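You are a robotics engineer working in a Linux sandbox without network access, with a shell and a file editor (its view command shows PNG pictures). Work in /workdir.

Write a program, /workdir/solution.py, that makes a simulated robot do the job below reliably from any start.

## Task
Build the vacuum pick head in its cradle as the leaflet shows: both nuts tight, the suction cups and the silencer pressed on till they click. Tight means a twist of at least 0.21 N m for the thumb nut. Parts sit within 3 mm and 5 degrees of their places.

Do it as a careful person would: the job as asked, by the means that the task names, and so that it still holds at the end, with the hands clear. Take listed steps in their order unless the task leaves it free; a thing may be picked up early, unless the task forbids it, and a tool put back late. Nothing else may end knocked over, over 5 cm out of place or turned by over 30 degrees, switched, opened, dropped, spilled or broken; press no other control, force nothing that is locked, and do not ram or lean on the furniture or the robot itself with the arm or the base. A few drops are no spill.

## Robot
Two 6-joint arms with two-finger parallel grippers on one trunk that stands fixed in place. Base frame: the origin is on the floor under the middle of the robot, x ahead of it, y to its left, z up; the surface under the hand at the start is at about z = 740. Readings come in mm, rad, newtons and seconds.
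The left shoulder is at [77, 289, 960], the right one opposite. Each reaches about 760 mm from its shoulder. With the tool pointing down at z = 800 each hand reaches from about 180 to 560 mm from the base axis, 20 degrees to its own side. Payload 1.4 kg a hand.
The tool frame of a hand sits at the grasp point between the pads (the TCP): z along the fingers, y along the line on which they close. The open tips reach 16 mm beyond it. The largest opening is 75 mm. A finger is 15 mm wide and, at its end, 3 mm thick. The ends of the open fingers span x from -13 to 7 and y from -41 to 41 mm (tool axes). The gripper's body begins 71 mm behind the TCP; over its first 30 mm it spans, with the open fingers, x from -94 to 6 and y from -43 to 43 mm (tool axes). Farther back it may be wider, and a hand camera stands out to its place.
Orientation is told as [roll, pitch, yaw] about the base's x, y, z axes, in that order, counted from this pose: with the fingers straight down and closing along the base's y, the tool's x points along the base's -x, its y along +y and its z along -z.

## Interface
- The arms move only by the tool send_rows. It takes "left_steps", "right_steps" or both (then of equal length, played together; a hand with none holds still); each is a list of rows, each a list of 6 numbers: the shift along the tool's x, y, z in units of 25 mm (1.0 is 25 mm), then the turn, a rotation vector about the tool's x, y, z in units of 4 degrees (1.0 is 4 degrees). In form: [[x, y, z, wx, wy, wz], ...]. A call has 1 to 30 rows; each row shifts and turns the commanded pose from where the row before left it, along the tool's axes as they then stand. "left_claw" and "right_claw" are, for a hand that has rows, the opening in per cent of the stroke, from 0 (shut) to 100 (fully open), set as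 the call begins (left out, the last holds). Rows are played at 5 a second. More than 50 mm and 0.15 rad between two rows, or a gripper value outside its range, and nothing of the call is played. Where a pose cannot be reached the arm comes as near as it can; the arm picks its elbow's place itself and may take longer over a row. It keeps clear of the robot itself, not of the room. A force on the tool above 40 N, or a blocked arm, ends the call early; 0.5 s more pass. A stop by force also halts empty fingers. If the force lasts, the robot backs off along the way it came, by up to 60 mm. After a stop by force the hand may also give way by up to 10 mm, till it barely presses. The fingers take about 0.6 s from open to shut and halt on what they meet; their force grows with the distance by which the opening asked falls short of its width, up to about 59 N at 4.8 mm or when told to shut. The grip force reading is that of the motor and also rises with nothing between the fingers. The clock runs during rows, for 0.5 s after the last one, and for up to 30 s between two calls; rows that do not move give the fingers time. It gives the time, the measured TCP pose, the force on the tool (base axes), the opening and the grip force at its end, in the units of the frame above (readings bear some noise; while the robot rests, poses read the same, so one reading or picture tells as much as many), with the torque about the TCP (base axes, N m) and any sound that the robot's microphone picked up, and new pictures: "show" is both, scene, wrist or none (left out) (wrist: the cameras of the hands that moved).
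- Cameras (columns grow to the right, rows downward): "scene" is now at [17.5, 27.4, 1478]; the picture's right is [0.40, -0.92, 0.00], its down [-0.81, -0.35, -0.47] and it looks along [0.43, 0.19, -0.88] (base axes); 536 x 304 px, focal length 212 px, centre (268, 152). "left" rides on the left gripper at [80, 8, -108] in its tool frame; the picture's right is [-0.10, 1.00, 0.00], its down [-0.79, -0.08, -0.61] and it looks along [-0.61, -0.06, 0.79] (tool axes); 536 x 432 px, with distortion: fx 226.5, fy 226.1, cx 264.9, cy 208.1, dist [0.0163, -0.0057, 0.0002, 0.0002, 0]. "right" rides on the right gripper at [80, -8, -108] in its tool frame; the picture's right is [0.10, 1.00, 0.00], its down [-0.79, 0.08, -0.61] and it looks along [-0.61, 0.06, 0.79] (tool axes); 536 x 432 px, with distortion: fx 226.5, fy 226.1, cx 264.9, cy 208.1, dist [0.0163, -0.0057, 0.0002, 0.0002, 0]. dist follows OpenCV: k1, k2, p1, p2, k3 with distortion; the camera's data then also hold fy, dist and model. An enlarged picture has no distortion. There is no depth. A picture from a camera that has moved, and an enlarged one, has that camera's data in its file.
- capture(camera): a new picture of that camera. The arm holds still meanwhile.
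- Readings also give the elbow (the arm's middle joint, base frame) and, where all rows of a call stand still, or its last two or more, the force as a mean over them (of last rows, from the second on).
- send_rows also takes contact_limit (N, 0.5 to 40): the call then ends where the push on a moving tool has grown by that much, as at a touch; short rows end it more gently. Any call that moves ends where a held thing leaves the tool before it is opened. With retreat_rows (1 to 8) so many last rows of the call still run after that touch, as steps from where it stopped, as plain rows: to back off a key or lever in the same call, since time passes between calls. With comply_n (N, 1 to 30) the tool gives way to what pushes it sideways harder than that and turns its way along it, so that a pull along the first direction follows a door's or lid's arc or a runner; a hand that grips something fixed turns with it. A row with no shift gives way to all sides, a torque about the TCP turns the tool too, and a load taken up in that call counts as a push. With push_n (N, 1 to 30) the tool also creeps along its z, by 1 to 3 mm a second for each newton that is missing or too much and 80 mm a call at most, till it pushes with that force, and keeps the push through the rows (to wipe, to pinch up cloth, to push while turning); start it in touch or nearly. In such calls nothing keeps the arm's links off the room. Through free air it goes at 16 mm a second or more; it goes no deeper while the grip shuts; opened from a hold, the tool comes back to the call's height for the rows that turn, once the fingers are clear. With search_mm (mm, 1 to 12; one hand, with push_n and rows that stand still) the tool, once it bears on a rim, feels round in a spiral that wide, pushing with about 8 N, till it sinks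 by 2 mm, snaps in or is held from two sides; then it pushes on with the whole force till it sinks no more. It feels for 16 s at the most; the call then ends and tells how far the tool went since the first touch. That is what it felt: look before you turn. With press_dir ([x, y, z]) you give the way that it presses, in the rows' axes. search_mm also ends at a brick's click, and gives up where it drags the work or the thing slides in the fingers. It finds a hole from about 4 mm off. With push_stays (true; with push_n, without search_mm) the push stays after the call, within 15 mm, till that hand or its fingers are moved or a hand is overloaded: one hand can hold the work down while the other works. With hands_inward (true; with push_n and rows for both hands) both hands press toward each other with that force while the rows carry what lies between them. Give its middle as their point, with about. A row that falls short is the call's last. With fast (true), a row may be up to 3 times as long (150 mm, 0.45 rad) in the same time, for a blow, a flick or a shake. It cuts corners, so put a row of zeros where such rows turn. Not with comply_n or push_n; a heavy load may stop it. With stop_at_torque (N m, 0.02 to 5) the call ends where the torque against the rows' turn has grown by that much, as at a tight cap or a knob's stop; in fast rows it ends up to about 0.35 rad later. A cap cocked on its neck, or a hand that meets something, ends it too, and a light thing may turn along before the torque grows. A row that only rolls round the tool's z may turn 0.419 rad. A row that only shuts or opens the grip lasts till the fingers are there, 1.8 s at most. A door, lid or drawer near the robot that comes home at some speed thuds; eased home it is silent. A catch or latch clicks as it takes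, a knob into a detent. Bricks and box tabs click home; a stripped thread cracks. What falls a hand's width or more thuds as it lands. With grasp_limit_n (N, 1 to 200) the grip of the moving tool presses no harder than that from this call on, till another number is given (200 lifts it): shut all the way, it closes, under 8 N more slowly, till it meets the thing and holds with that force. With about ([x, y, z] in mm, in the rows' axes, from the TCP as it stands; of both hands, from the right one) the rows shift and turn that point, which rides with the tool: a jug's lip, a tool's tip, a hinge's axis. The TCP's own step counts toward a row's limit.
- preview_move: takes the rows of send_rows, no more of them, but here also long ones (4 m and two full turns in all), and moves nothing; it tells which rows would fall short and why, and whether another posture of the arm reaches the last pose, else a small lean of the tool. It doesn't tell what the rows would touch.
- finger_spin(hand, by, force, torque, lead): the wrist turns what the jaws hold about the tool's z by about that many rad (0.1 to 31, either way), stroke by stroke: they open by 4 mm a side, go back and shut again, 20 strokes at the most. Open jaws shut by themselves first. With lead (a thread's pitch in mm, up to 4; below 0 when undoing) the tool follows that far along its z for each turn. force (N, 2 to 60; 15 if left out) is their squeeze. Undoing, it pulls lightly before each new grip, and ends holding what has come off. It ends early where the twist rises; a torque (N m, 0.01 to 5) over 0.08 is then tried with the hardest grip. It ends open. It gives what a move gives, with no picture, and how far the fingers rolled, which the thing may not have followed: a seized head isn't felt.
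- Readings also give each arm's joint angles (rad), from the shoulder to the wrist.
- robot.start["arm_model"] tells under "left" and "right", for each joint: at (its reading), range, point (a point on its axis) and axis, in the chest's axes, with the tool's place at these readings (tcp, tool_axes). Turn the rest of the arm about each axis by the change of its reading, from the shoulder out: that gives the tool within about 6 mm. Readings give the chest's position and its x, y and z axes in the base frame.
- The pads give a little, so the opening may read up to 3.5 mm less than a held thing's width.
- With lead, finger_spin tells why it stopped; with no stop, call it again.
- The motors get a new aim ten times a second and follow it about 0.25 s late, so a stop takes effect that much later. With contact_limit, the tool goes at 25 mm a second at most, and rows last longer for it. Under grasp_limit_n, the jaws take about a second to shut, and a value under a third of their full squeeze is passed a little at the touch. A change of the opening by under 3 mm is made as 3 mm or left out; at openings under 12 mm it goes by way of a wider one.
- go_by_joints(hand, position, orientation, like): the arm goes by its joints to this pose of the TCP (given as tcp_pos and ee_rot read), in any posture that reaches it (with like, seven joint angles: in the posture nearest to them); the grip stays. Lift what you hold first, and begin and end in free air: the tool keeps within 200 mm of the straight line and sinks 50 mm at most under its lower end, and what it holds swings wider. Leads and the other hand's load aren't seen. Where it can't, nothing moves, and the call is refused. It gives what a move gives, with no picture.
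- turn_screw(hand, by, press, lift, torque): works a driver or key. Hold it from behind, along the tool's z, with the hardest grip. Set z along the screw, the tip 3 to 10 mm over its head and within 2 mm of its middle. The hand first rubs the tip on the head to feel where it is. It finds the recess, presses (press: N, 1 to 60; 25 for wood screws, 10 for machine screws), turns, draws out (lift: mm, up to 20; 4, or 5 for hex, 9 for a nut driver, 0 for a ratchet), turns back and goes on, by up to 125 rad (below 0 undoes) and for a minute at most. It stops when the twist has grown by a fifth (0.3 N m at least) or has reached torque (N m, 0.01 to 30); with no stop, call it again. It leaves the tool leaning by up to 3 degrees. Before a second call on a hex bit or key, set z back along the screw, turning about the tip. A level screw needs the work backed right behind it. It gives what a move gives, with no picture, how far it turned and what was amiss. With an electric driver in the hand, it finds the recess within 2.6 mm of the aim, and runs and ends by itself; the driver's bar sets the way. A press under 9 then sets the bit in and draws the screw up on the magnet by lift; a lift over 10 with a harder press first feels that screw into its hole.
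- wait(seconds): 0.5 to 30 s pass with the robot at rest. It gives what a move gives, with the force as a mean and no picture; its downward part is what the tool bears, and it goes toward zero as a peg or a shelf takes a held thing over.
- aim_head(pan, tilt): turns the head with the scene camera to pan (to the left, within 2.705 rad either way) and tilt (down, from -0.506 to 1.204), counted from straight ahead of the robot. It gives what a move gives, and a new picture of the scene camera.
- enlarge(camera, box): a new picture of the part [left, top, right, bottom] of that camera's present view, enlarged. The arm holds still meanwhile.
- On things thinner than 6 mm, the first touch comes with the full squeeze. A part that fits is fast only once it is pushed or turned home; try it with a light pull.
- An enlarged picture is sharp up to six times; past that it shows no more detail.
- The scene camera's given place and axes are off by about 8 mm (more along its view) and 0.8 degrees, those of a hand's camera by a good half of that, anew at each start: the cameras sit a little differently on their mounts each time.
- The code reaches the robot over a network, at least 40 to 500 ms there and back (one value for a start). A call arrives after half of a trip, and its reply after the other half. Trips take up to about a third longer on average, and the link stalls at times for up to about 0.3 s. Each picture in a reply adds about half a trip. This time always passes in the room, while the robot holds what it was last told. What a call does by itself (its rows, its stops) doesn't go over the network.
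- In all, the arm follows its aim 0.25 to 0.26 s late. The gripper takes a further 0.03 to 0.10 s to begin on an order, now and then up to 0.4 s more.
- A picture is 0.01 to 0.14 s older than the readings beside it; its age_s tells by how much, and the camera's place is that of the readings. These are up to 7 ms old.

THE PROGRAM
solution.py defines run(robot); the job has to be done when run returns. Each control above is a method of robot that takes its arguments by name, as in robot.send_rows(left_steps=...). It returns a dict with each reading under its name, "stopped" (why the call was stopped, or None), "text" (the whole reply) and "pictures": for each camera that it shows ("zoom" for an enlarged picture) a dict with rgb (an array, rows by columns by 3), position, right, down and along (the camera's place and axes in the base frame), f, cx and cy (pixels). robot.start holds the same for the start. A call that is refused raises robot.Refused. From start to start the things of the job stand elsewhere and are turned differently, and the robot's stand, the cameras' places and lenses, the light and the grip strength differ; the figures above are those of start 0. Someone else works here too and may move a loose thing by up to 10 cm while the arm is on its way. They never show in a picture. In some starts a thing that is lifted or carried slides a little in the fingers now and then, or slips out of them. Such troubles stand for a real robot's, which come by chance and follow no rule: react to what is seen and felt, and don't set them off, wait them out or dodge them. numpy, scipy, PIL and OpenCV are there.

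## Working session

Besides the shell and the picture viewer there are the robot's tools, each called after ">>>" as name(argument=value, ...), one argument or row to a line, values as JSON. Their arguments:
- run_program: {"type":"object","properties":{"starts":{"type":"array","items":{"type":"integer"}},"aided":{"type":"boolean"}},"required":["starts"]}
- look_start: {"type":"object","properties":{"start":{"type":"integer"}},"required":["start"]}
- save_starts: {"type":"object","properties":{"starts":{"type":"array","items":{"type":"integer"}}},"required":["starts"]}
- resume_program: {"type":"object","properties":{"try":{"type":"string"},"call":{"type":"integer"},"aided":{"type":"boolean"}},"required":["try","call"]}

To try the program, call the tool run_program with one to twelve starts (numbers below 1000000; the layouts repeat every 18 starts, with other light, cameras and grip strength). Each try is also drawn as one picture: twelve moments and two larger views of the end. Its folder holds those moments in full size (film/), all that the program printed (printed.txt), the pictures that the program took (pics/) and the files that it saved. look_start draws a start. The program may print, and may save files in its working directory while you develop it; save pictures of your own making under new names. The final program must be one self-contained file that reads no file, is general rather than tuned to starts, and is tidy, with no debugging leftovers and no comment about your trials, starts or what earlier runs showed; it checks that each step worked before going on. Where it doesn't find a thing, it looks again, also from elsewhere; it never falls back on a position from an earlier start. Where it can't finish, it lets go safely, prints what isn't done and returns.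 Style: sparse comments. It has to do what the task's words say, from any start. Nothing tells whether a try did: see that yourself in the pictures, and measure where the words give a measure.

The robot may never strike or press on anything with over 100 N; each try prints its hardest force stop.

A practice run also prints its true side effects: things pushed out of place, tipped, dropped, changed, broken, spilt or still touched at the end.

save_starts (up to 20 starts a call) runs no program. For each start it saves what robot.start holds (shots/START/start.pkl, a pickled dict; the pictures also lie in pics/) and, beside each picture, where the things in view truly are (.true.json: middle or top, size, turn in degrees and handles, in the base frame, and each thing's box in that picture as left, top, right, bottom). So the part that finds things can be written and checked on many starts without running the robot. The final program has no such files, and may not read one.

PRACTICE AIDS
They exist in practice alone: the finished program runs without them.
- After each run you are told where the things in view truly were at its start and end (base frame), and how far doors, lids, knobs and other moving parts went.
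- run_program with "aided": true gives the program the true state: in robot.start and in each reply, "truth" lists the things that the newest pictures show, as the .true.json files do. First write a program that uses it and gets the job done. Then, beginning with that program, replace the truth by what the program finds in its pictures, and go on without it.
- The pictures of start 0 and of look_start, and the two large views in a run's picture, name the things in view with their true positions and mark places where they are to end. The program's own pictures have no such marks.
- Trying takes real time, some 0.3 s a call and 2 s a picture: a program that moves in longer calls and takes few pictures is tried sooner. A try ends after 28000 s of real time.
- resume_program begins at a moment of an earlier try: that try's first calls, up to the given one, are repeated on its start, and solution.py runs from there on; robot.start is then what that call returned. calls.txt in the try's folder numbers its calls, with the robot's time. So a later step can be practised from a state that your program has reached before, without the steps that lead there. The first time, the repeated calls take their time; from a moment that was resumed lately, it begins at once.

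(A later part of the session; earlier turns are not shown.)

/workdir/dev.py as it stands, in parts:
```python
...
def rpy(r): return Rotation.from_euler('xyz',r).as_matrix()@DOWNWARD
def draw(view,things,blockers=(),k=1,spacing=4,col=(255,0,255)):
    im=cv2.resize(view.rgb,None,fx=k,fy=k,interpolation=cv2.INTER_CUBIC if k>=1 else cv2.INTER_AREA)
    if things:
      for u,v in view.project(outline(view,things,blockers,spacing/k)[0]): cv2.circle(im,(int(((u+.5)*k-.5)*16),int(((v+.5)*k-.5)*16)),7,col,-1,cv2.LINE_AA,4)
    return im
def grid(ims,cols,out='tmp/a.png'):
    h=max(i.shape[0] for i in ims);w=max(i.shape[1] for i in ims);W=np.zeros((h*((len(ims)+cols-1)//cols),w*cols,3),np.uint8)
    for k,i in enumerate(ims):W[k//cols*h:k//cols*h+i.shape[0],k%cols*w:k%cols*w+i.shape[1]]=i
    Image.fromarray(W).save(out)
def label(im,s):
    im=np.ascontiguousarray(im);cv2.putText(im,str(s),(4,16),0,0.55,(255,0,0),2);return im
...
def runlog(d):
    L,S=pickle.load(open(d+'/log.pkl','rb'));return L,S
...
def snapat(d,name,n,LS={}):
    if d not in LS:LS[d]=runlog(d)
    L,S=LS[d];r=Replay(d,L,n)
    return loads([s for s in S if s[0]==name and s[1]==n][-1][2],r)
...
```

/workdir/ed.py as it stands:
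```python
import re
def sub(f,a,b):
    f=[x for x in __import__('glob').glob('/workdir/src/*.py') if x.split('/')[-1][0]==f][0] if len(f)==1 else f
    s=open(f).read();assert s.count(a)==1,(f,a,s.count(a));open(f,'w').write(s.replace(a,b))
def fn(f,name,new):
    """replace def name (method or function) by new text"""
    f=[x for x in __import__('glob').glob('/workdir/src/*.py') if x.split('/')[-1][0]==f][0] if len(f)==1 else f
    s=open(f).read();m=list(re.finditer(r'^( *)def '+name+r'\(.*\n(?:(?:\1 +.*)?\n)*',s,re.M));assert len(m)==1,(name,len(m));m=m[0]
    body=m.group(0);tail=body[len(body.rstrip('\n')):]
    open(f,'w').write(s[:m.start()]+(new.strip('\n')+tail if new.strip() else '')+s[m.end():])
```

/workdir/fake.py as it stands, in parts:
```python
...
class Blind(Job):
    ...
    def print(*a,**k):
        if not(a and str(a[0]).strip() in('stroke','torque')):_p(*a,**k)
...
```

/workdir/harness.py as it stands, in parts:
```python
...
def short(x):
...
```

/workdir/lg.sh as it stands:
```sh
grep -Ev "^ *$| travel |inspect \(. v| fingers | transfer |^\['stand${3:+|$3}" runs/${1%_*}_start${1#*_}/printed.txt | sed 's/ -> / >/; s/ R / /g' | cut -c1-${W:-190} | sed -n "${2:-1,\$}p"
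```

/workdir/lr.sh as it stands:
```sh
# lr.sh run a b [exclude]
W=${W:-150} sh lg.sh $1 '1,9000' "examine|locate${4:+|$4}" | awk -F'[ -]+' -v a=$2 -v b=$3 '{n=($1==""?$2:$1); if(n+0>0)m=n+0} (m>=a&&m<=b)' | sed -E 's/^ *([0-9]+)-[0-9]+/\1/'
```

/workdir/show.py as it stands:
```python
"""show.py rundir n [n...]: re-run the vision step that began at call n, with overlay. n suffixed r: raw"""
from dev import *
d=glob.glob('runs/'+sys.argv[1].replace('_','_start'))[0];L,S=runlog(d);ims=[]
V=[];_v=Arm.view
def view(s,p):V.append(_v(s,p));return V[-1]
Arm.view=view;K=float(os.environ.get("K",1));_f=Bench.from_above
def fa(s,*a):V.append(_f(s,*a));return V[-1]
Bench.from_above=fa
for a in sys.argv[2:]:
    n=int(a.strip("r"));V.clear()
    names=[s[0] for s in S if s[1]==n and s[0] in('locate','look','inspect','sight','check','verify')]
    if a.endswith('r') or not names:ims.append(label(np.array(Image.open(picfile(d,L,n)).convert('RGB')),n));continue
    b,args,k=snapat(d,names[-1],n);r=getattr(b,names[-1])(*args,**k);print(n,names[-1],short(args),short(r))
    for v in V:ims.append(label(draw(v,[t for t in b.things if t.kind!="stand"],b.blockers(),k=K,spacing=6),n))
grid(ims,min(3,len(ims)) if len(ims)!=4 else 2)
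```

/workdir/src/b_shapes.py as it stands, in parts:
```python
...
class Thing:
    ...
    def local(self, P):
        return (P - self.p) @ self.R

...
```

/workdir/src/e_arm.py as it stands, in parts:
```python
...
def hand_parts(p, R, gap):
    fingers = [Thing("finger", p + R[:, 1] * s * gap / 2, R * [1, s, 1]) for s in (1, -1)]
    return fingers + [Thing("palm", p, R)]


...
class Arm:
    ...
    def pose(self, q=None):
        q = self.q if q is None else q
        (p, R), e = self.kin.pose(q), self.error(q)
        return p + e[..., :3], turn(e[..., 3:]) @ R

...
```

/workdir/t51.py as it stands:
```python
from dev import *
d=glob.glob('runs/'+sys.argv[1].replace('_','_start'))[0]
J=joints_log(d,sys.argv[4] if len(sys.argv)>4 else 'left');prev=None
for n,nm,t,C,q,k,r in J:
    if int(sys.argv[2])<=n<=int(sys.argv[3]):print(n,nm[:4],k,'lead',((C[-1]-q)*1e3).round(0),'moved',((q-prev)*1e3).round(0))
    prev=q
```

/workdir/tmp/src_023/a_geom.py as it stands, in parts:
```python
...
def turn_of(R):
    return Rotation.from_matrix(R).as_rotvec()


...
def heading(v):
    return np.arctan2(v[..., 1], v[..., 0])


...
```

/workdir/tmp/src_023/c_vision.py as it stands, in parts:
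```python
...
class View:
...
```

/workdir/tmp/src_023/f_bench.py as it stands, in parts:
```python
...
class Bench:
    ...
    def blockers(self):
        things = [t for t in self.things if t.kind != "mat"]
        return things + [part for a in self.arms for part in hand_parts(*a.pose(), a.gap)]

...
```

```bash
cd /workdir && sh lr.sh 024_54 260 315 'reach' | cut -c1-70 | head -60; echo; sh lr.sh 024_58 217 425 'reach' | cut -c1-110 | head -90
```

```text
260 sight  >0.86 off [0.6,-1.8,30.3] tilt [0.2,0.2] grip [0.3,0.0,17.8
265 sight  >0.88 off [0.7,-0.4,29.0] tilt [0.3,-0.0] grip [0.4,0.0,17.
267 work  >24.64 off [-1.1,-1.6,24.6] F [-0.7,0.9,0.8]  
268 sight  >0.87 off [-2.2,-1.0,28.5] tilt [0.3,0.2] grip [0.2,0.1,18.
275 sight  >0.86 off [3.2,-0.3,29.6] tilt [-0.2,0.1] grip [0.2,0.1,18.
279 sight  >0.87 off [0.7,-0.8,30.8] tilt [0.3,0.1] grip [0.3,0.0,18.2
281 work  >26.02 off [0.1,-0.0,26.0] F [-1.4,0.0,5.6]  
282 sight  >0.87 off [-0.4,0.6,25.5] tilt [1.2,-0.0] grip [0.5,0.0,17.
290 sight  >0.87 off [1.4,-0.6,31.2] tilt [0.1,0.0] grip [0.3,0.0,18.1
292 work  >26.13 off [-1.5,-0.2,26.1] F [1.7,0.0,4.2]  
293 sight  >0.86 off [-1.0,0.7,25.9] tilt [0.9,-0.2] grip [0.7,0.1,17.
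301 sight  >0.87 off [1.2,0.3,28.7] tilt [0.2,-0.3] grip [0.4,0.1,18.0
303 work  >22.10 off [1.2,-1.2,22.1] F [-1.9,0.7,-0.4]  
304 sight  >0.87 off [0.9,-0.9,22.9] tilt [-0.3,-0.2] grip [0.4,0.0,17
306 work  >15.09 off [1.1,0.6,15.1] F [-0.3,0.4,4.3]  
307 sight  >0.85 off [1.1,-0.5,15.2] tilt [-4.1,-0.2] grip [-0.1,0.0,1
309 work  >-1.99 off [-0.7,-0.4,-2.0] F [1.7,-0.1,4.3]  
310 sight  >0.84 off [-0.3,-0.1,-1.3] tilt [0.1,0.1] grip [0.2,0.0,17.
306 feed  >  
315 check  >-1.75  
315 seated  >True  

219 look (L plate[399.8,560.5,755.2]) >True 0.85 
226 inspect  > 0.85 grip [-1.1,-0.2,16.7] [-0.7,0.1] 
217 pick (L plate[399.5,558.4,802.9]/1.6 g0) >  
217 fetch  >L  
229 sight  >0.83 off [0.1,-1.7,60.6] tilt [0.6,0.7] grip [-0.9,-0.0,16.4] [-0.4,-0.2] 
227 bring  >  
232 sight  >0.76 off [-0.2,0.2,44.6] tilt [0.1,0.6] grip [-1.0,-0.1,16.6] [-0.5,-0.1] 
235 sight  >0.75 off [0.3,0.8,32.5] tilt [-0.1,0.2] grip [-1.0,-0.0,16.4] [-0.5,-0.0] 
237 work  >24.67 off [-0.5,-1.5,24.7] F [0.6,0.4,1.4]  
238 sight  >0.80 off [-0.1,-2.1,23.0] tilt [0.2,0.4] grip [-1.1,-0.1,16.7] [-0.1,0.5] 
234 enter  >  
240 work  >16.56 off [2.6,-4.2,16.6] F [-0.5,1.1,5.5]  
241 sight  >0.67 off [1.9,-4.3,18.7] tilt [-0.8,1.3] grip [-0.5,-0.3,16.4] [-0.6,0.5] 
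243 work  >15.72 off [2.4,-5.0,15.7] F [-1.4,0.6,5.1]  
244 sight  >0.65 off [2.9,-4.3,16.6] tilt [0.0,1.0] grip [-0.3,-0.4,15.8] [-0.0,0.5] 
246 work  >12.26 off [4.5,-4.1,12.3] F [-3.3,0.5,7.9]  
247 sight  >0.63 off [2.8,-3.9,14.9] tilt [-0.6,0.2] grip [0.4,-0.2,15.6] [0.2,0.4] 
249 work  >13.96 off [1.9,-2.8,14.0] F [-0.7,1.1,13.0]  
250 sight  >0.63 off [2.3,-1.8,14.2] tilt [-0.9,0.8] grip [0.1,-0.3,16.2] [-0.3,0.6] 
252 work  >14.09 off [1.8,-3.2,14.1] F [0.7,0.8,14.1]  
253 sight  >0.64 off [2.0,-4.1,14.2] tilt [-1.1,0.2] grip [0.6,-0.3,15.5] [-0.6,0.6] 
255 work  >13.78 off [3.6,-4.7,13.8] F [0.2,0.9,14.1]  
256 sight  >0.64 off [2.2,-4.2,14.8] tilt [-2.0,0.8] grip [1.0,-0.4,14.9] [-1.4,0.6] 
258 work  >14.26 off [1.3,-4.4,14.3] F [-1.3,1.1,14.3]  
259 sight  >0.66 off [2.3,-4.5,14.1] tilt [-2.2,0.8] grip [1.1,-0.4,14.9] [-2.8,0.8] 
261 work  >13.65 off [3.0,-5.5,13.7] F [0.5,-0.1,14.6]  
262 sight  >0.68 off [2.4,-5.0,13.6] tilt [-2.2,0.8] grip [1.3,-0.5,14.7] [-4.0,0.7] 
264 work  >13.29 off [2.3,-5.8,13.3] F [-0.2,0.0,14.3]  
265 sight  >0.66 off [2.3,-5.1,13.6] tilt [-2.4,1.3] grip [1.7,-0.5,14.5] [-5.5,0.6] 
267 work  >12.94 off [2.8,-5.6,12.9] F [-3.6,2.1,12.9]  
268 sight  >0.66 off [2.5,-4.9,13.0] tilt [-2.3,1.4] grip [1.7,-0.5,14.9] [-7.0,0.7] 
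270 work  >12.28 off [2.8,-6.4,12.3] F [-1.5,2.2,14.3]  
271 sight  >0.66 off [2.4,-4.8,13.2] tilt [-1.7,1.9] grip [2.1,-0.4,14.6] [-7.8,0.4] 
273 work  >12.72 off [2.7,-6.3,12.7] F [-0.3,1.4,15.1]  
274 sight  >0.64 off [2.1,-5.1,13.7] tilt [-1.5,1.1] grip [1.6,-0.4,15.2] [-8.4,0.5] 
276 work  >13.65 off [2.6,-6.2,13.6] F [-1.3,2.1,14.7]  
277 sight  >0.65 off [2.2,-4.9,13.2] tilt [-1.5,1.6] grip [1.7,-0.4,15.2] [-8.9,0.4] 
279 work  >13.00 off [2.8,-6.1,13.0] F [0.1,0.8,13.5]  
280 sight  >0.63 off [2.5,-4.5,12.7] tilt [-1.1,2.1] grip [2.0,-0.4,15.2] [-9.1,-0.0] 
240 feed  >!the plate jammed  2s
the plate jammed
286 inspect  > 0.83 grip [-0.6,-0.1,15.9] [-3.2,0.0] 
291 look (L plate[399.0,559.3,756.0]) >True 0.85 
284 put_down (L plate[399.8,560.5,755.2]) >  
284 put_back (L) >  
282 recover (plate[419.3,205.7,808.0]) >  2s
304 look (L plate[398.3,561.1,755.6]) >True 0.84 
312 inspect  > 0.87 grip [-1.0,-0.1,18.4] [-0.8,0.1] 
302 pick (L plate[396.3,558.7,801.1]/2.1 g0) >  
302 fetch  >L  
315 sight  >0.82 off [2.1,2.9,57.9] tilt [1.1,1.3] grip [-0.9,0.0,18.0] [-0.4,-0.5] 
313 bring  >  
319 sight  >0.76 off [-0.3,1.4,41.9] tilt [-0.2,0.4] grip [-1.0,0.0,18.1] [-0.6,-0.6] 
322 sight  >0.75 off [-0.6,1.3,33.6] tilt [-0.2,0.2] grip [-1.0,0.0,18.0] [-0.5,-0.5] 
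326 sight  >0.74 off [-1.4,0.7,33.1] tilt [0.1,0.2] grip [-1.0,0.0,18.0] [-0.5,-0.5] 
330 sight  >0.74 off [-1.2,1.2,33.5] tilt [0.2,0.0] grip [-1.0,0.0,18.0] [-0.3,-0.3] 
332 work  >29.37 off [-0.9,-2.7,29.4] F [-1.9,0.0,3.4]  
333 sight  >0.67 off [0.1,-3.6,29.4] tilt [1.9,1.2] grip [-1.6,-0.1,18.9] [1.7,-0.3] 
340 sight  >0.71 off [-0.8,1.0,30.1] tilt [0.5,0.7] grip [-1.5,-0.1,18.9] [2.1,-0.4] 
343 sight  >0.70 off [-0.7,3.3,34.3] tilt [1.4,-0.1] grip [-1.5,-0.0,18.4] [2.9,-0.3] 
349 sight  >0.71 off [-0.9,2.0,34.8] tilt [0.7,0.1] grip [-1.6,-0.0,18.5] [3.6,-0.1] 
351 work  >31.32 off [0.3,-1.8,31.3] F [2.6,-0.5,4.0]  
352 sight  >0.68 off [0.8,0.2,29.2] tilt [1.5,1.4] grip [-2.3,-0.2,19.8] [5.7,-0.1] 
358 sight  >0.70 off [-0.5,1.6,31.9] tilt [0.3,0.3] grip [-2.2,-0.2,19.5] [6.4,0.1] 
360 work  >29.57 off [-0.9,-2.2,29.6] F [4.4,-2.4,5.0]  
361 sight  >0.69 off [-0.2,-0.9,29.3] tilt [1.7,0.8] grip [-2.7,-0.2,19.5] [8.4,0.4] 
366 sight  >0.71 off [-2.0,2.0,32.0] tilt [0.4,0.3] grip [-2.7,-0.2,19.5] [8.9,0.5] 
371 sight  >0.70 off [-1.3,1.2,32.7] tilt [-0.2,0.1] grip [-2.6,-0.2,19.6] [8.7,0.5] 
373 work  >30.14 off [-0.3,-2.4,30.1] F [1.4,0.7,3.3]  
374 sight  >0.72 off [0.3,-0.8,29.5] tilt [1.6,1.4] grip [-3.1,-0.1,19.6] [10.8,0.3] 
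379 sight  >0.71 off [-1.4,1.3,32.3] tilt [0.1,0.5] grip [-3.0,-0.1,19.6] [11.1,0.3] 
381 work  >29.75 off [-0.9,-3.4,29.7] F [4.9,-4.0,3.8]  
382 sight  >0.71 off [-0.4,-1.1,30.0] tilt [1.7,1.5] grip [-3.3,-0.1,19.6] [13.0,-0.0] 
388 sight  >0.71 off [-1.9,1.1,32.0] tilt [0.1,0.3] grip [-3.5,-0.1,19.9] [13.1,-0.1] 
393 sight  >0.71 off [-1.2,2.1,32.2] tilt [0.1,0.4] grip [-3.4,-0.1,19.8] [13.2,-0.2] 
397 sight  >0.71 off [-0.8,2.2,32.4] tilt [-0.1,0.2] grip [-3.1,-0.1,19.8] [13.1,-0.3] 
399 work  >29.53 off [-1.8,-2.6,29.5] F [3.8,-1.8,5.5]  
400 sight  >0.69 off [-0.2,-1.1,29.3] tilt [1.7,1.3] grip [-3.5,-0.1,19.7] [14.9,-0.4] 
408 sight  >0.70 off [-0.0,0.6,32.6] tilt [0.0,0.3] grip [-3.6,-0.1,19.8] [15.2,-0.5] 
410 work  >30.00 off [0.4,-2.7,30.0] F [2.9,-1.8,5.3]  
411 sight  >0.71 off [0.9,-1.1,29.3] tilt [1.6,1.6] grip [-3.3,-0.0,19.9] [17.1,-0.8] 
416 sight  >0.71 off [-0.8,1.5,31.9] tilt [0.1,0.9] grip [-3.7,0.0,20.0] [17.1,-1.1] 
418 work  >29.47 off [-0.2,-2.6,29.5] F [3.7,-1.4,6.3]  
419 sight  >0.70 off [0.3,-0.5,29.5] tilt [1.6,1.3] grip [-3.6,0.1,20.0] [19.2,-1.3] 
321 enter  >!the plate would not go in  6s
the plate would not go in
217 attempt (plate (0 0 62) 26) >! t=558.7 15s
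Traceback (most recent call last):
  File "solution.py", line 2180, in harness
    try:f(r)
```

```bash
cd /workdir && export OMP_NUM_THREADS=1; python show.py 024_58 235 250 333
```

```text
235 sight (L plate[419.3,205.7,808.0]) 0.75
250 sight (L plate[419.3,205.7,808.0]) 0.63
333 sight (L plate[419.3,205.7,808.0]) 0.67
```

View /workdir/tmp/a.png

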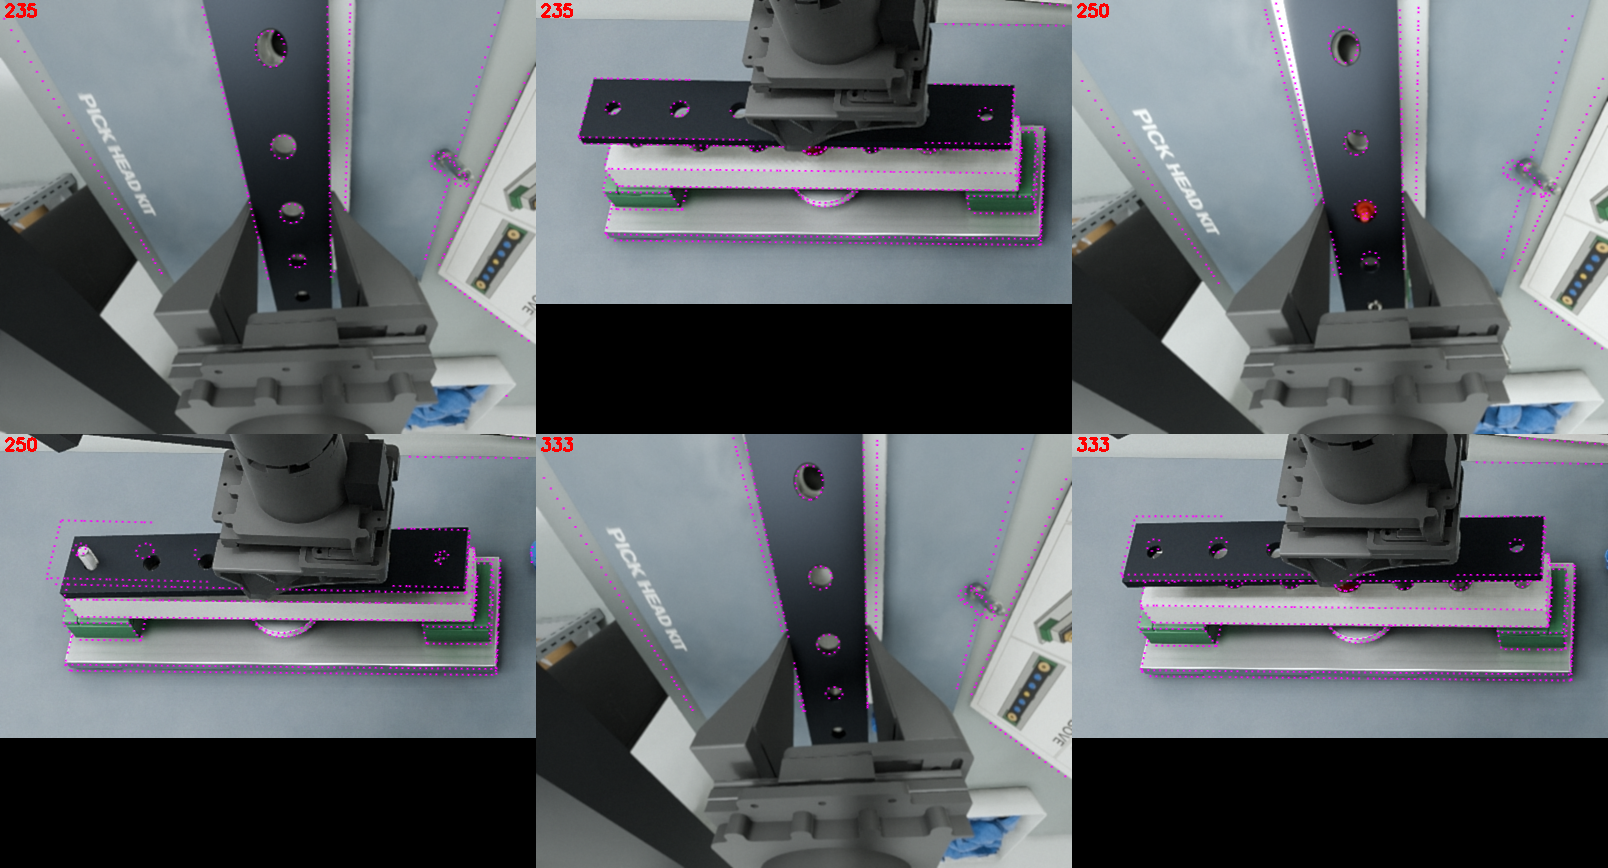

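```bash
cd /workdir && sh lr.sh 024_58 32 216 'reach' | cut -c1-120 | grep -v "bring\|fetch\|pick (" | sed -E 's/ grip.*//'
```

```text
35 look (L bar[399.6,410.5,746.6]) >True 0.93 
40 inspect  > 0.86
43 sight  >0.75 off [0.1,-6.2,33.4] tilt [-1.7,-0.0]
46 sight  >0.73 off [-2.3,-3.6,12.1] tilt [-0.3,6.4]
48 work  >-0.10 off [0.1,-0.4,-0.1] F [-6.1,2.3,2.2]  
49 sight  >0.75 off [0.1,-0.0,-1.5] tilt [-0.3,0.9]
45 lay_bar (L bar[419.3,205.7,762.0]) >  
54 check  >-0.13  
54 seated  >True  
32 attempt (bar (0 0 16) 6) > t=131.4 
57 look (L manifold[399.5,485.4,748.3]) >True 0.88 
66 inspect  > 0.90
69 sight  >0.80 off [-0.3,-1.4,67.2] tilt [0.3,0.4]
74 sight  >0.79 off [-1.0,1.0,59.1] tilt [0.1,0.5]
79 sight  >0.78 off [-0.7,1.8,56.5] tilt [-0.1,0.0]
82 sight  >0.78 off [-0.8,1.9,56.8] tilt [-0.1,0.1]
84 work  >49.06 off [-1.2,1.3,49.1] F [3.6,-0.8,-1.8]  
85 sight  >0.81 off [-0.7,2.3,49.1] tilt [-0.1,0.1]
92 sight  >0.81 off [-1.7,0.0,57.0] tilt [0.0,0.2]
96 sight  >0.81 off [-1.3,0.2,57.1] tilt [0.0,0.2]
101 sight  >0.81 off [-0.4,-0.2,56.9] tilt [-0.0,0.1]
103 work  >45.39 off [-1.2,-1.3,45.4] F [1.8,-1.4,-3.0]  
104 sight  >0.81 off [-0.4,-0.3,45.5] tilt [0.1,0.2]
71 enter  >  
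106 work  >32.75 off [-0.0,-1.5,32.8] F [0.1,0.3,-1.4]  
107 work  >19.68 off [-0.9,-1.2,19.7] F [0.6,0.3,-1.4]  
108 work  >6.61 off [0.4,-1.9,6.6] F [1.4,-1.2,-2.6]  
109 work  >-1.46 off [-0.4,-0.4,-1.5] F [-1.7,-0.5,1.0]  
110 sight  >0.77 off [-0.2,1.0,-1.7] tilt [-0.2,0.1]
106 feed  >  
114 check  >-1.17  
114 seated  >True  
55 attempt (manifold (0 0 38) 50) > t=191.6 2s
117 look (L filter[329.0,43.1,746.1]) >True 0.97 
122 inspect  > 0.93
125 sight  >0.82 off [-2.1,-3.0,26.5] tilt [0.0,0.2]
127 sight  >0.82 off [-0.3,0.8,10.3] tilt [-0.2,-0.2]
128 work  >1.71 off [-0.7,-0.2,1.7] F [-0.3,0.2,3.5]  
129 sight  >0.86 off [0.3,0.7,2.7] tilt [-0.0,-0.4]
126 enter  >  
   filter px 71.62704151749553 0.0
133 seated  >True  
115 attempt (filter (-76.00 0 40.50) 21.50) > t=215.9 2s
134 next_move (stem[320.5,-206.5,749.8]/93.3 stem[419.1,129.7,796.5]) >(7.33 g-48 stem[266.0,24.0,746.0])  3s
137 look (R stem[323.2,-198.8,749.3]/95.1) >True 0.98 
142 inspect  > 0.97
146 inspect  > 0.99
152 look (R stem[264.3,23.3,746.0]) >True 0.71 
143 put_down (R stem[266.0,24.0,746.0]) >  
156 look (L stem[264.5,23.3,746.0]) >True 0.75 
165 inspect  > 0.56
168 sight  >0.68 off [2.2,3.8,29.1] tilt [-1.7,0.3]
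172 sight  >0.82 off [-3.7,-2.0,19.0] tilt [1.1,-0.7]
177 sight  >0.86 off [1.4,1.3,16.2] tilt [0.6,0.1]
180 sight  >0.85 off [-0.5,-0.5,17.3] tilt [0.8,0.5]
181 work  >5.87 off [-0.3,-1.0,5.9] F [-1.5,0.5,-0.3]  
169 enter  >  
182 work  >-1.75 off [-0.3,-0.2,-1.7] F [-1.8,1.1,4.3]  
183 check  >-0.41  
182 feed  >  
187 check  >-8.85  
187 seated  >False  
the stem does not sit in its place
191 check  >1.52  
190 stayed (L stem[419.1,129.7,798.0] stem[419.1,129.7,796.5]) >True  
188 recover (stem[419.1,129.7,796.5]) >L  
192 check  >1.25  
192 seated  >True  
134 attempt (stem (-76.00 0 50.50) 11.50) > t=310.4 21s
195 look (L cartridge[246.3,-63.2,746.1]) >True 0.90 
200 inspect  > 0.88
203 sight  >0.85 off [0.8,-2.2,45.4] tilt [-0.6,0.1]
205 sight  >0.85 off [0.4,1.5,28.6] tilt [0.3,1.3]
209 sight  >0.79 off [-0.4,0.1,25.5] tilt [0.5,1.4]
210 work  >10.55 off [0.0,1.3,10.5] F [-1.5,0.2,0.2]  
204 enter  >  
211 work  >2.68 off [-0.3,1.4,2.7] F [0.2,0.3,7.8]  
212 check  >-0.43  
211 feed  >  
216 check  >-2.30  
216 seated  >True  
193 attempt (cartridge (0 0 40.50) 21.50) > t=343.5 3s
```

```bash
cd /workdir && export OMP_NUM_THREADS=1; python - <<'E'
from ed import *
sub('show.py','''    for v in V:ims.append(label(draw(v,[t for t in b.things if t.kind!="stand"],b.blockers(),k=K,spacing=6),n))''','''    T=[t for t in b.things if t.kind!="stand"];B=b.blockers()
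    if names[-1] in('sight','check'):
        T=b.work_seen+[args[0].held if names[-1]=='sight' else args[1]];B=hand_parts(*args[0].pose(),args[0].gap)
        print('   work',[(t.kind,short(u.local(t.p)),short(np.degrees(heading(u.R.T@t.R[:,0])))) for t,u in zip(b.work_seen,[t for t in b.built if t.kind!='filter'])][:4])
    for v in V[int(os.environ.get("V",0)):]:ims.append(label(draw(v,T,B,k=K,spacing=6),n))''')
sub('show.py','grid(ims,min(3,len(ims)) if len(ims)!=4 else 2)','grid(ims,min(3 if K<1.3 else 2 if K<2.1 else 1,len(ims)) if len(ims)!=4 else 2)')
E
K=1.8 V=1 python show.py 024_58 43 104 229 235
```

```text
43 sight (L bar[419.3,205.7,762.0] True) 0.75
   work [('cradle', '[0.0,0.0,0.0]', '0.00')]
104 sight (L manifold[419.3,205.7,784.0]) 0.81
   work [('cradle', '[0.5,-1.7,-0.0]', '-0.03'), ('bar', '[0.0,0.0,0.0]', '0.00')]
229 sight (L plate[419.3,205.7,808.0] True) 0.83
   work [('cradle', '[0.5,-1.8,-0.0]', '0.07'), ('bar', '[0.0,0.0,0.0]', '0.00'), ('manifold', '[-0.4,0.5,0.0]', '0.06'), ('stem', '[0.1,0.2,0.0]', '-0.00')]
235 sight (L plate[419.3,205.7,808.0]) 0.75
   work [('cradle', '[0.5,-3.6,-0.0]', '0.08'), ('bar', '[0.0,0.0,0.0]', '0.00'), ('manifold', '[-0.4,0.6,0.0]', '0.05'), ('stem', '[0.1,0.2,0.0]', '-0.00')]
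```

View /workdir/tmp/a.png

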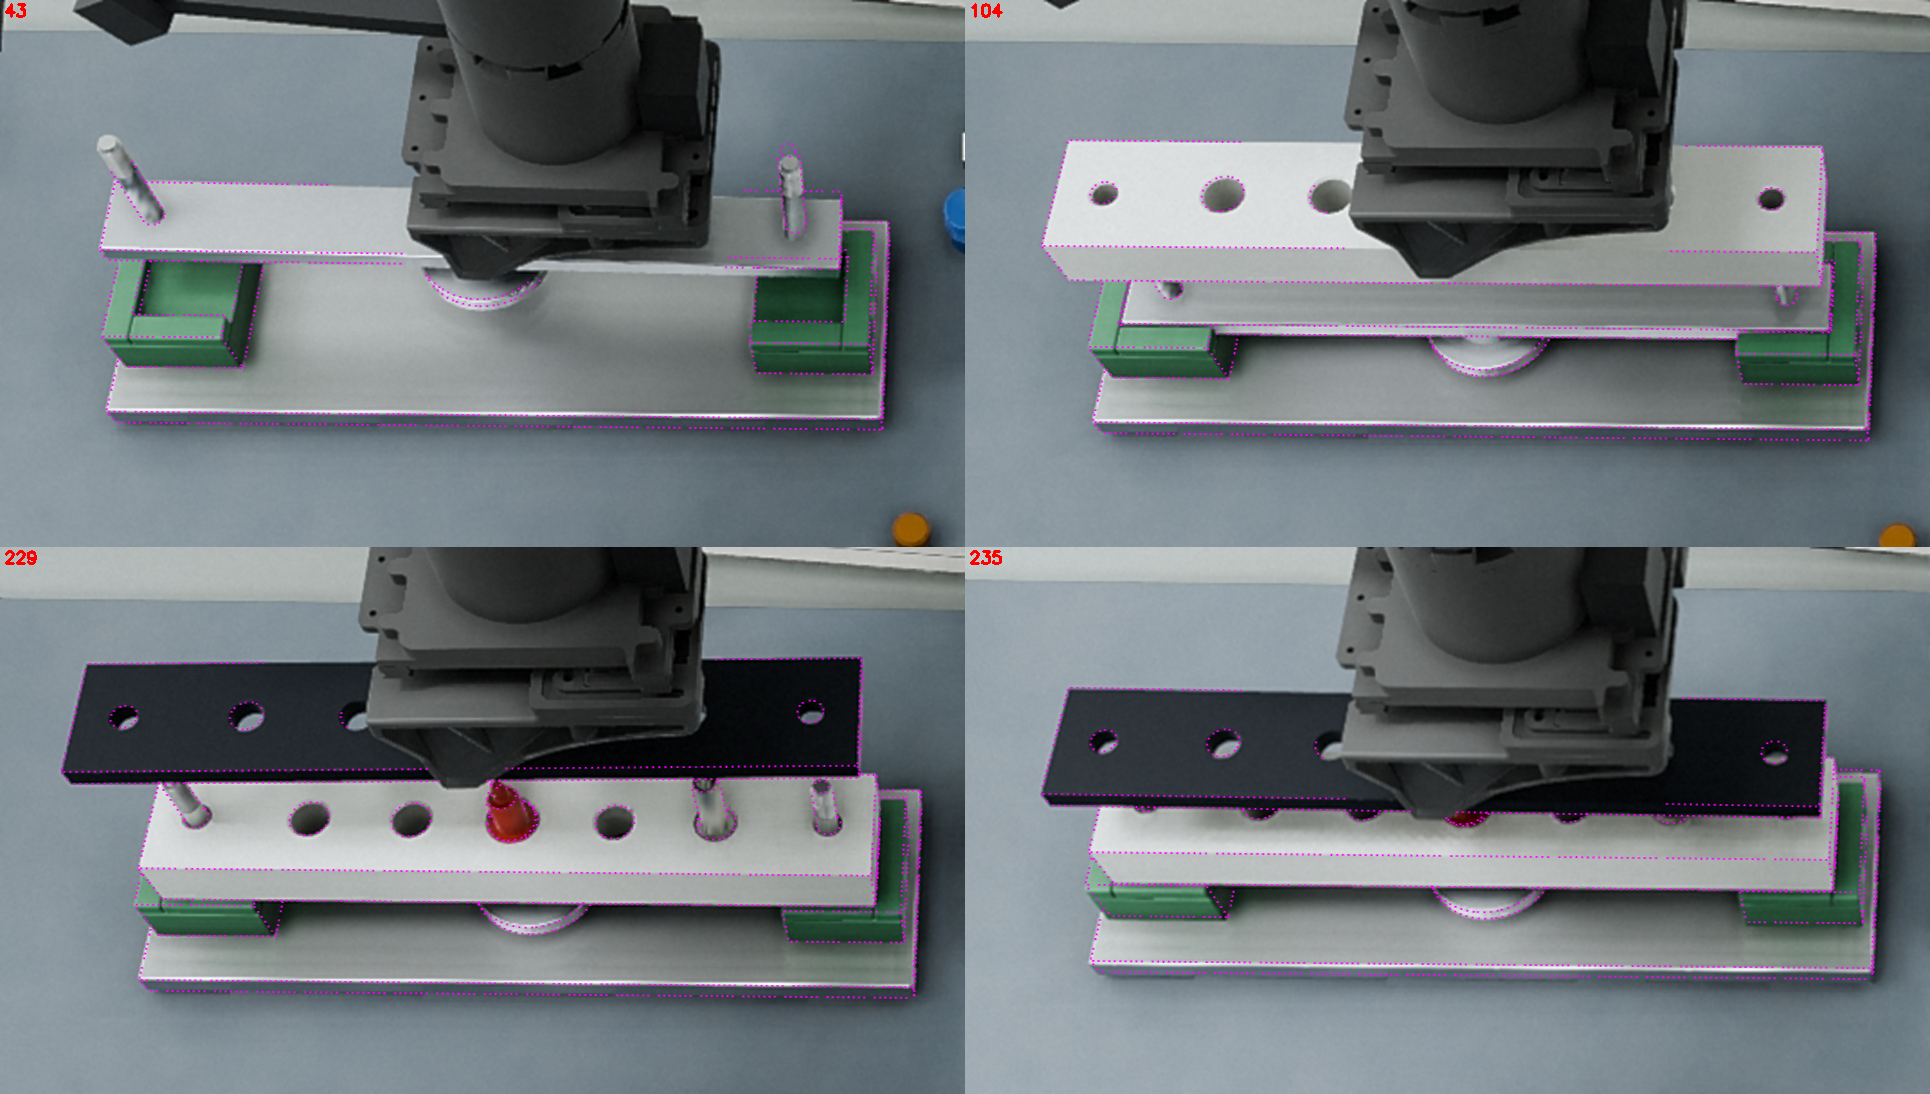

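```bash
cd /workdir && export OMP_NUM_THREADS=1; sh lr.sh 024_67 362 412 | cut -c1-70 | head -30; sh lr.sh 024_67 1060 1108 reach| cut -c1-70; python t51.py 024_67 376 396; K=1.5 python show.py 024_67 443 483
```

```text
362 sight  >0.84 off [-1.7,-1.1,51.4] tilt [0.5,-0.5] grip [-1.0,-0.1,
364 reach  > [-0.1,-0.5,2.4] 
368 sight  >0.86 off [-2.5,-1.0,45.4] tilt [0.3,0.7] grip [-1.0,-0.0,1
370 reach  > [-0.5,0.3,1.1] 
374 sight  >0.87 off [-2.1,-0.2,44.4] tilt [-0.0,0.3] grip [-1.0,0.0,1
376 reach  > [0.7,-0.3,1.5] 
379 sight  >0.87 off [-2.6,-0.6,44.3] tilt [0.1,0.0] grip [-1.0,0.0,15
381 reach  > [0.0,-0.6,0.1] 
384 sight  >0.85 off [-2.4,-0.6,32.4] tilt [0.2,0.1] grip [-1.0,-0.0,1
386 reach  > [0.4,-0.6,-1.2] 
388 sight  >0.86 off [-2.0,-0.3,30.3] tilt [0.1,0.3] grip [-1.0,-0.0,1
390 reach  > [-0.5,-0.0,-0.3] 
393 sight  >0.86 off [-1.8,0.2,32.1] tilt [0.0,0.0] grip [-1.0,-0.0,15
395 work  >25.72 off [1.0,-0.7,25.7] F [3.4,-1.3,1.4]  
396 sight  >0.84 off [0.8,-1.8,25.6] tilt [-0.3,0.7] grip [-1.0,-0.0,1
400 reach  > [0.6,0.3,-1.5] 
402 sight  >0.87 off [-2.4,0.7,30.3] tilt [0.2,-0.1] grip [-1.0,-0.0,1
404 reach  > [0.3,-0.6,-1.1] 
405 sight  >0.87 off [-2.4,0.4,30.9] tilt [0.2,-0.1] grip [-1.0,-0.0,1
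407 reach  > [0.6,-0.3,-1.2] 
408 sight  >0.87 off [-2.4,0.3,31.0] tilt [0.2,-0.0] grip [-1.0,-0.0,1
410 work  >26.15 off [-0.5,-1.2,26.1] F [2.7,-1.4,0.1]  
411 sight  >0.85 off [-1.0,-1.7,26.0] tilt [-0.1,0.8] grip [-1.0,-0.0,
381 enter  >!the plate would not go in  9s
the plate would not go in
1061 look (L plate[437.0,508.7,757.2]) >True 0.87 
1074 look (L plate[437.2,509.5,756.6]) >True 0.90 
1083 inspect  > 0.93 grip [-1.1,-0.0,17.0] [-0.2,0.0] 
1072 pick (L plate[433.5,506.8,798.4]/1.7 g0) >  
1072 fetch  >L  
1086 sight  >0.85 off [-2.2,-2.7,54.7] tilt [0.7,0.2] grip [-1.2,-0.0,
1084 bring  >  
1090 sight  >0.87 off [-1.6,-1.6,47.1] tilt [0.2,0.2] grip [-1.2,-0.0,
1094 sight  >0.86 off [-1.3,-0.3,44.2] tilt [0.1,0.2] grip [-1.2,-0.0,
1098 sight  >0.85 off [-0.9,-0.9,33.5] tilt [-0.0,-0.1] grip [-1.3,-0.
1100 work  >18.92 off [0.1,-0.2,18.9] F [4.4,-1.4,-1.5]  
1096 enter  >  
1101 work  >3.89 off [0.1,-0.8,3.9] F [0.8,0.5,-1.0]  
1102 work  >-2.39 off [-0.2,-0.0,-2.4] F [5.7,-2.7,5.6]  
1103 sight  >0.85 off [-0.4,-0.8,-1.1] tilt [0.1,0.2] grip [-0.8,0.1,1
1101 feed  >  
1108 check  >-2.82  
1108 seated  >True  
376 send 2 lead [ -2. -18.  -9.   5.   7.  -6.] moved [ 3.  1. -3.  4. -1.  2.]
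377 send 2 lead [ -2. -19.   2.  -1.   6.  -6.] moved [ -3.   4. -12.   4.  -0.  -1.]
378 send 2 lead [ -1. -15.  -3.   5.   7.  -6.] moved [-2. -3. 10. -7. -2.  0.]
381 send 5 lead [ -2.  -8.  11. -17.   9.  -9.] moved [  1.   7.  19. -23.   1.  -0.]
382 send 2 lead [ -2. -16.   6.  -5.   9.  -8.] moved [  1.  -1.   5. -15.  -0.   1.]
383 send 2 lead [ -3. -13.  -4.   4.   9.  -6.] moved [-2. -1. 14. -9.  1. -3.]
386 send 2 lead [ -1. -21.  -3.   0.  10.  -5.] moved [ 2.  2.  3. -5.  0.  2.]
387 send 2 lead [ -1. -22.  -4.   4.  12.  -4.] moved [-2.  0. -0.  0. -0. -0.]
390 send 2 lead [ -1. -20.  -5.   3.   9.  -5.] moved [ 2. -1.  1. -2.  0.  1.]
391 send 2 lead [ -3. -18. -10.   8.   9.  -4.] moved [ 0. -1.  1.  2. -0. -1.]
392 send 2 lead [ -3. -17. -10.   6.   8.  -3.] moved [-1.  1. -6.  9.  0.  1.]
395 send 9 lead [  0.  -7.   8. -12. -13. -11.] moved [  0.   2.  23. -34.  10.   1.]
443 sight (L plate[468.1,151.1,808.0]) 0.84
   work [('cradle', '[-0.3,-1.9,-0.0]', '0.03'), ('bar', '[0.0,0.0,0.0]', '0.00'), ('manifold', '[0.0,-0.0,-0.0]', '0.04'), ('stem', '[-0.1,-0.2,-0.0]', '0.00')]
483 sight (L plate[468.1,151.1,808.0]) 0.84
   work [('cradle', '[-0.2,-1.9,-0.0]', '0.03'), ('bar', '[0.0,0.0,0.0]', '0.00'), ('manifold', '[-0.0,-0.0,-0.0]', '0.05'), ('stem', '[-0.1,-0.1,-0.0]', '0.00')]
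```

View /workdir/tmp/a.png

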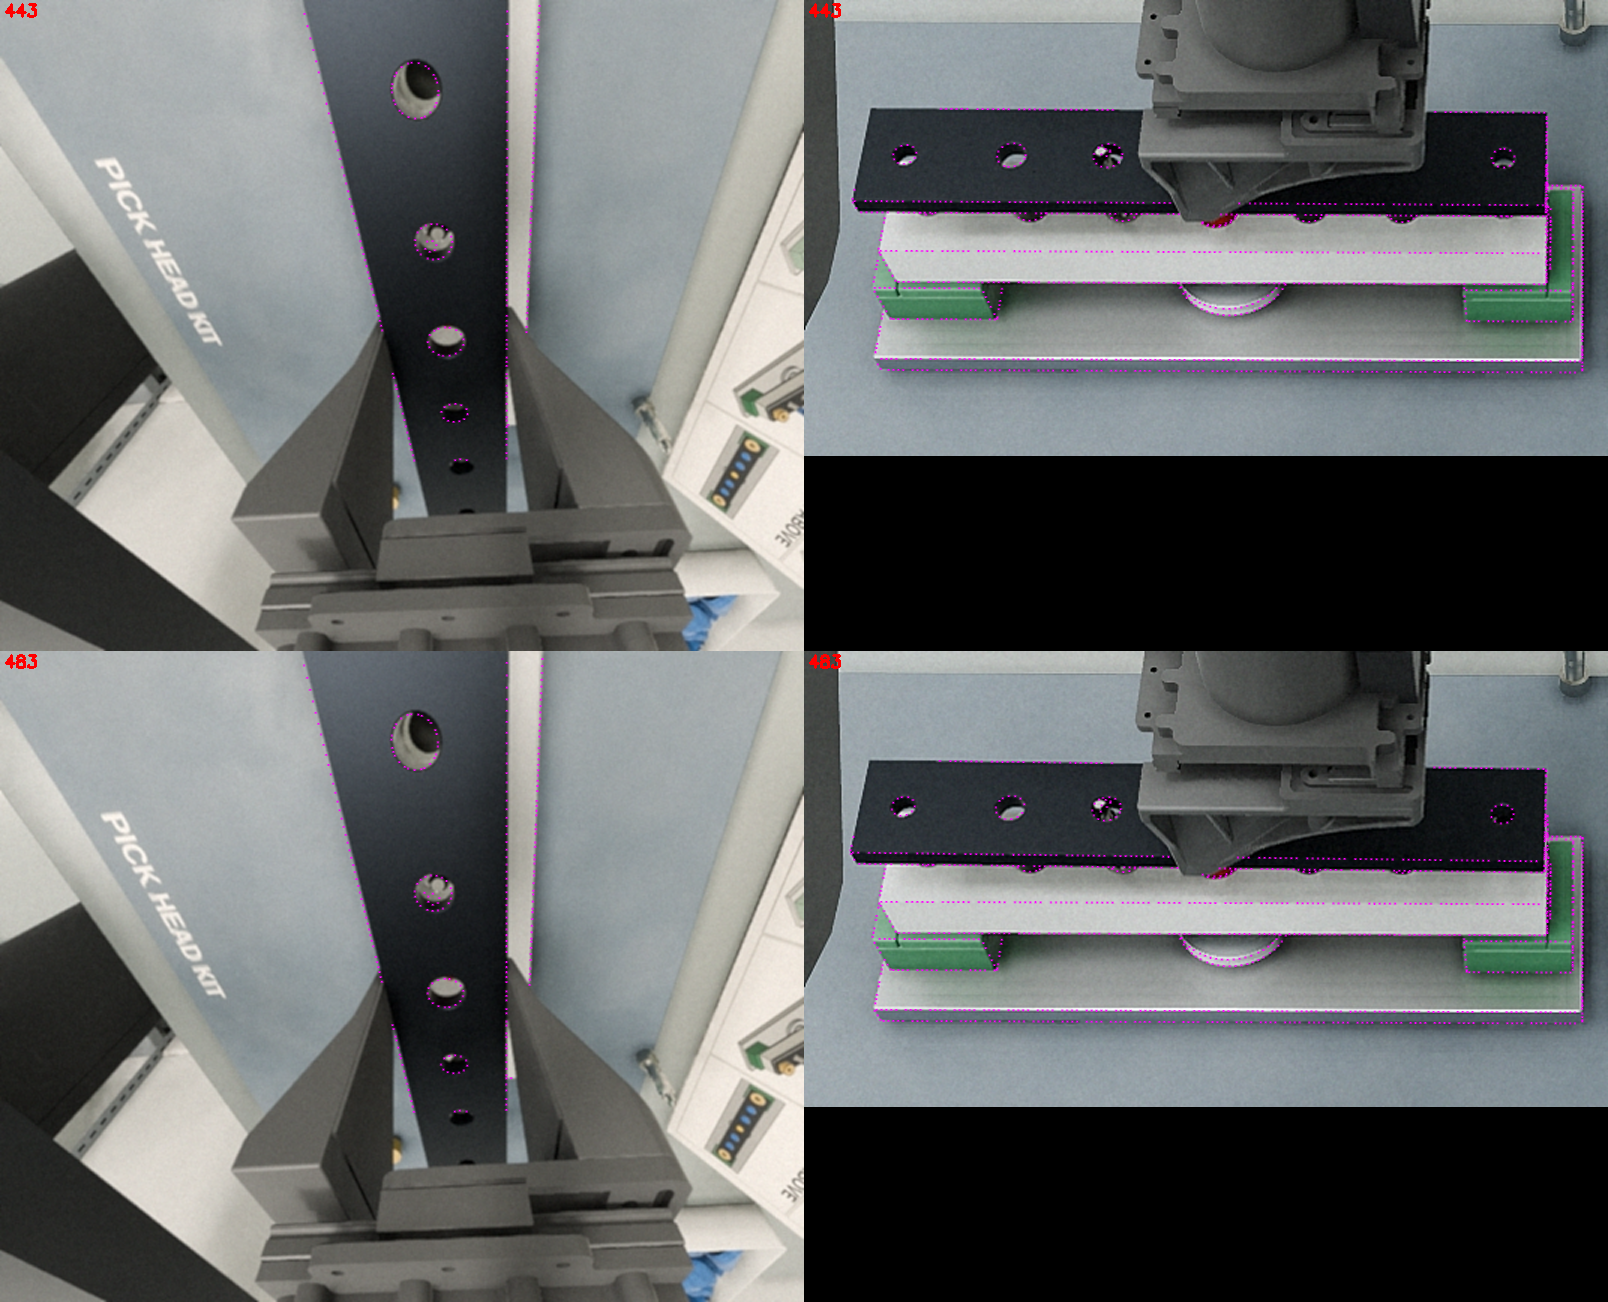

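```bash
cd /workdir && export OMP_NUM_THREADS=1; cat > t53.py <<'E'
from dev import *
for s in (54,58,59,61,64,67,69,70):
  d=f'runs/024_start{s}';L,S=runlog(d);b=snapat(d,*S[3][:2])[0]
  for a in b.arms:
    D=[];last=None
    for n,l in enumerate(L[1:],1):
        r=l[2]
        if not isinstance(r,dict):continue
        if l[0]=='send_rows':last=np.array(r[a.side+'_tcp_pos']),rpy(r[a.side+'_ee_rot'])
        elif l[1].get('camera')==a.side:
            pic=list(r['pictures'].values())[0];v=View(dict(pic,rgb=np.zeros((4,4,3))));R=v.R@a.told_mount[1].T;p=v.p-R@a.told_mount[0]
            D.append(np.r_[n,(p-last[0])@last[1],turn_of(last[1].T@R)*1e3])
    D=np.array(D);print(s,a.side,len(D),np.median(D[:,1:],0).round(1),D[:,1:].std(0).round(1))
    if s==67 and a.side=='left':print(D[(D[:,0]>360)&(D[:,0]<412)].round(1));print(L[384][2].keys(),pic)
E
python t53.py
```

```text
54 left 120 [-0.  -0.2  0.1  0.3 -0.9  0.1] [0.3 0.5 0.2 0.8 1.1 0.9]
54 right 8 [-0.4 -0.1  0.1  0.3 -1.5  0.4] [0.2 0.2 0.2 0.4 0.8 0.5]
58 left 118 [-0.2 -1.2 -0.   0.4  0.9  0.6] [0.4 0.5 0.2 0.8 1.  1.1]
58 right 10 [ 0.1  0.2  0.3 -1.2  0.9  0.1] [0.6 0.5 0.2 1.  0.6 1.2]
59 left 150 [-0.2  0.2 -0.2 -0.8 -0.2  1.1] [0.6 0.5 0.3 1.1 0.9 0.8]
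59 right 17 [-0.8  0.   0.1 -0.4  0.6  0.5] [0.3 0.3 0.3 0.8 0.9 0.6]
61 left 60 [-0.   0.1 -0.1  1.   0.7 -0. ] [0.6 0.4 0.4 1.  1.5 0.6]
61 right 26 [-0.8 -0.6  0.3 -1.  -1.2  0.8] [0.5 0.5 0.6 0.9 2.2 0.7]
64 left 97 [-0.4 -0.2  0.2  0.5  0.3 -0.6] [0.6 0.5 0.3 0.8 1.2 0.9]
64 right 64 [-0.2 -0.2 -0.   0.2  0.7 -0.4] [0.6 0.4 0.5 1.3 1.4 1.3]
67 left 309 [-1.2  0.1  0.   0.2  0.1  0.4] [0.8 0.4 0.2 0.9 0.9 0.8]
[[361.   -1.5   0.1   0.2  -1.    0.1   0.5]
 [362.   -1.6   0.1   0.2  -0.9   0.1   0.6]
 [368.   -1.5   0.3   0.   -0.5  -1.    0.9]
 [374.   -2.    0.2   0.   -0.1  -0.4   0.8]
 [379.   -1.5   0.1  -0.1   1.    1.1   1.5]
 [384.   -1.6   0.2  -0.   -0.    0.4  -1.1]
 [388.   -1.7  -0.1  -0.2  -0.9  -0.6   0.8]
 [393.   -1.8   0.5   0.1  -0.1  -0.1   0.1]
 [396.   -1.7   0.2   0.3   0.4   1.2   0.1]
 [402.   -1.7  -0.3   0.4   1.    1.5   0.6]
 [405.   -1.3  -0.1  -0.1   1.7  -0.    1.5]
 [408.   -1.6   0.1   0.1   1.2  -0.2   1.1]
 [411.   -1.4  -0.2   0.    1.3  -0.6   0.4]]
dict_keys(['stopped', 'text', '1.12 times; it has an f, cx and cy of its own', 'truth', 'pictures']) {'position': array([446.3, 214. , 958.2]), 'right': array([0.961, 0.276, 0.014]), 'down': array([ 0.217, -0.785,  0.58 ]), 'along': array([ 0.171, -0.554, -0.815]), 'f': 972.4, 'cx': 261.0, 'cy': 245.1, 'age_s': 0.036}
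67 right 20 [-0.5 -0.1 -0.1  1.6  0.   0. ] [0.5 0.3 0.3 1.2 1.8 0.5]
69 left 157 [ 0.4 -0.1 -0.2 -0.5  1.   0.2] [0.5 0.4 0.3 1.6 1.2 0.8]
69 right 45 [-0.1 -0.   0.3  0.2  1.2 -0.6] [0.7 0.4 0.4 1.  2.2 1. ]
70 left 112 [-0.6 -0.5  0.   0.6 -0.2  0.3] [0.8 1.  0.3 1.6 1.5 1. ]
70 right 26 [-0.   0.2  0.  -0.8  0.5 -0.1] [0.8 0.4 0.3 1.5 1.9 1.5]
```

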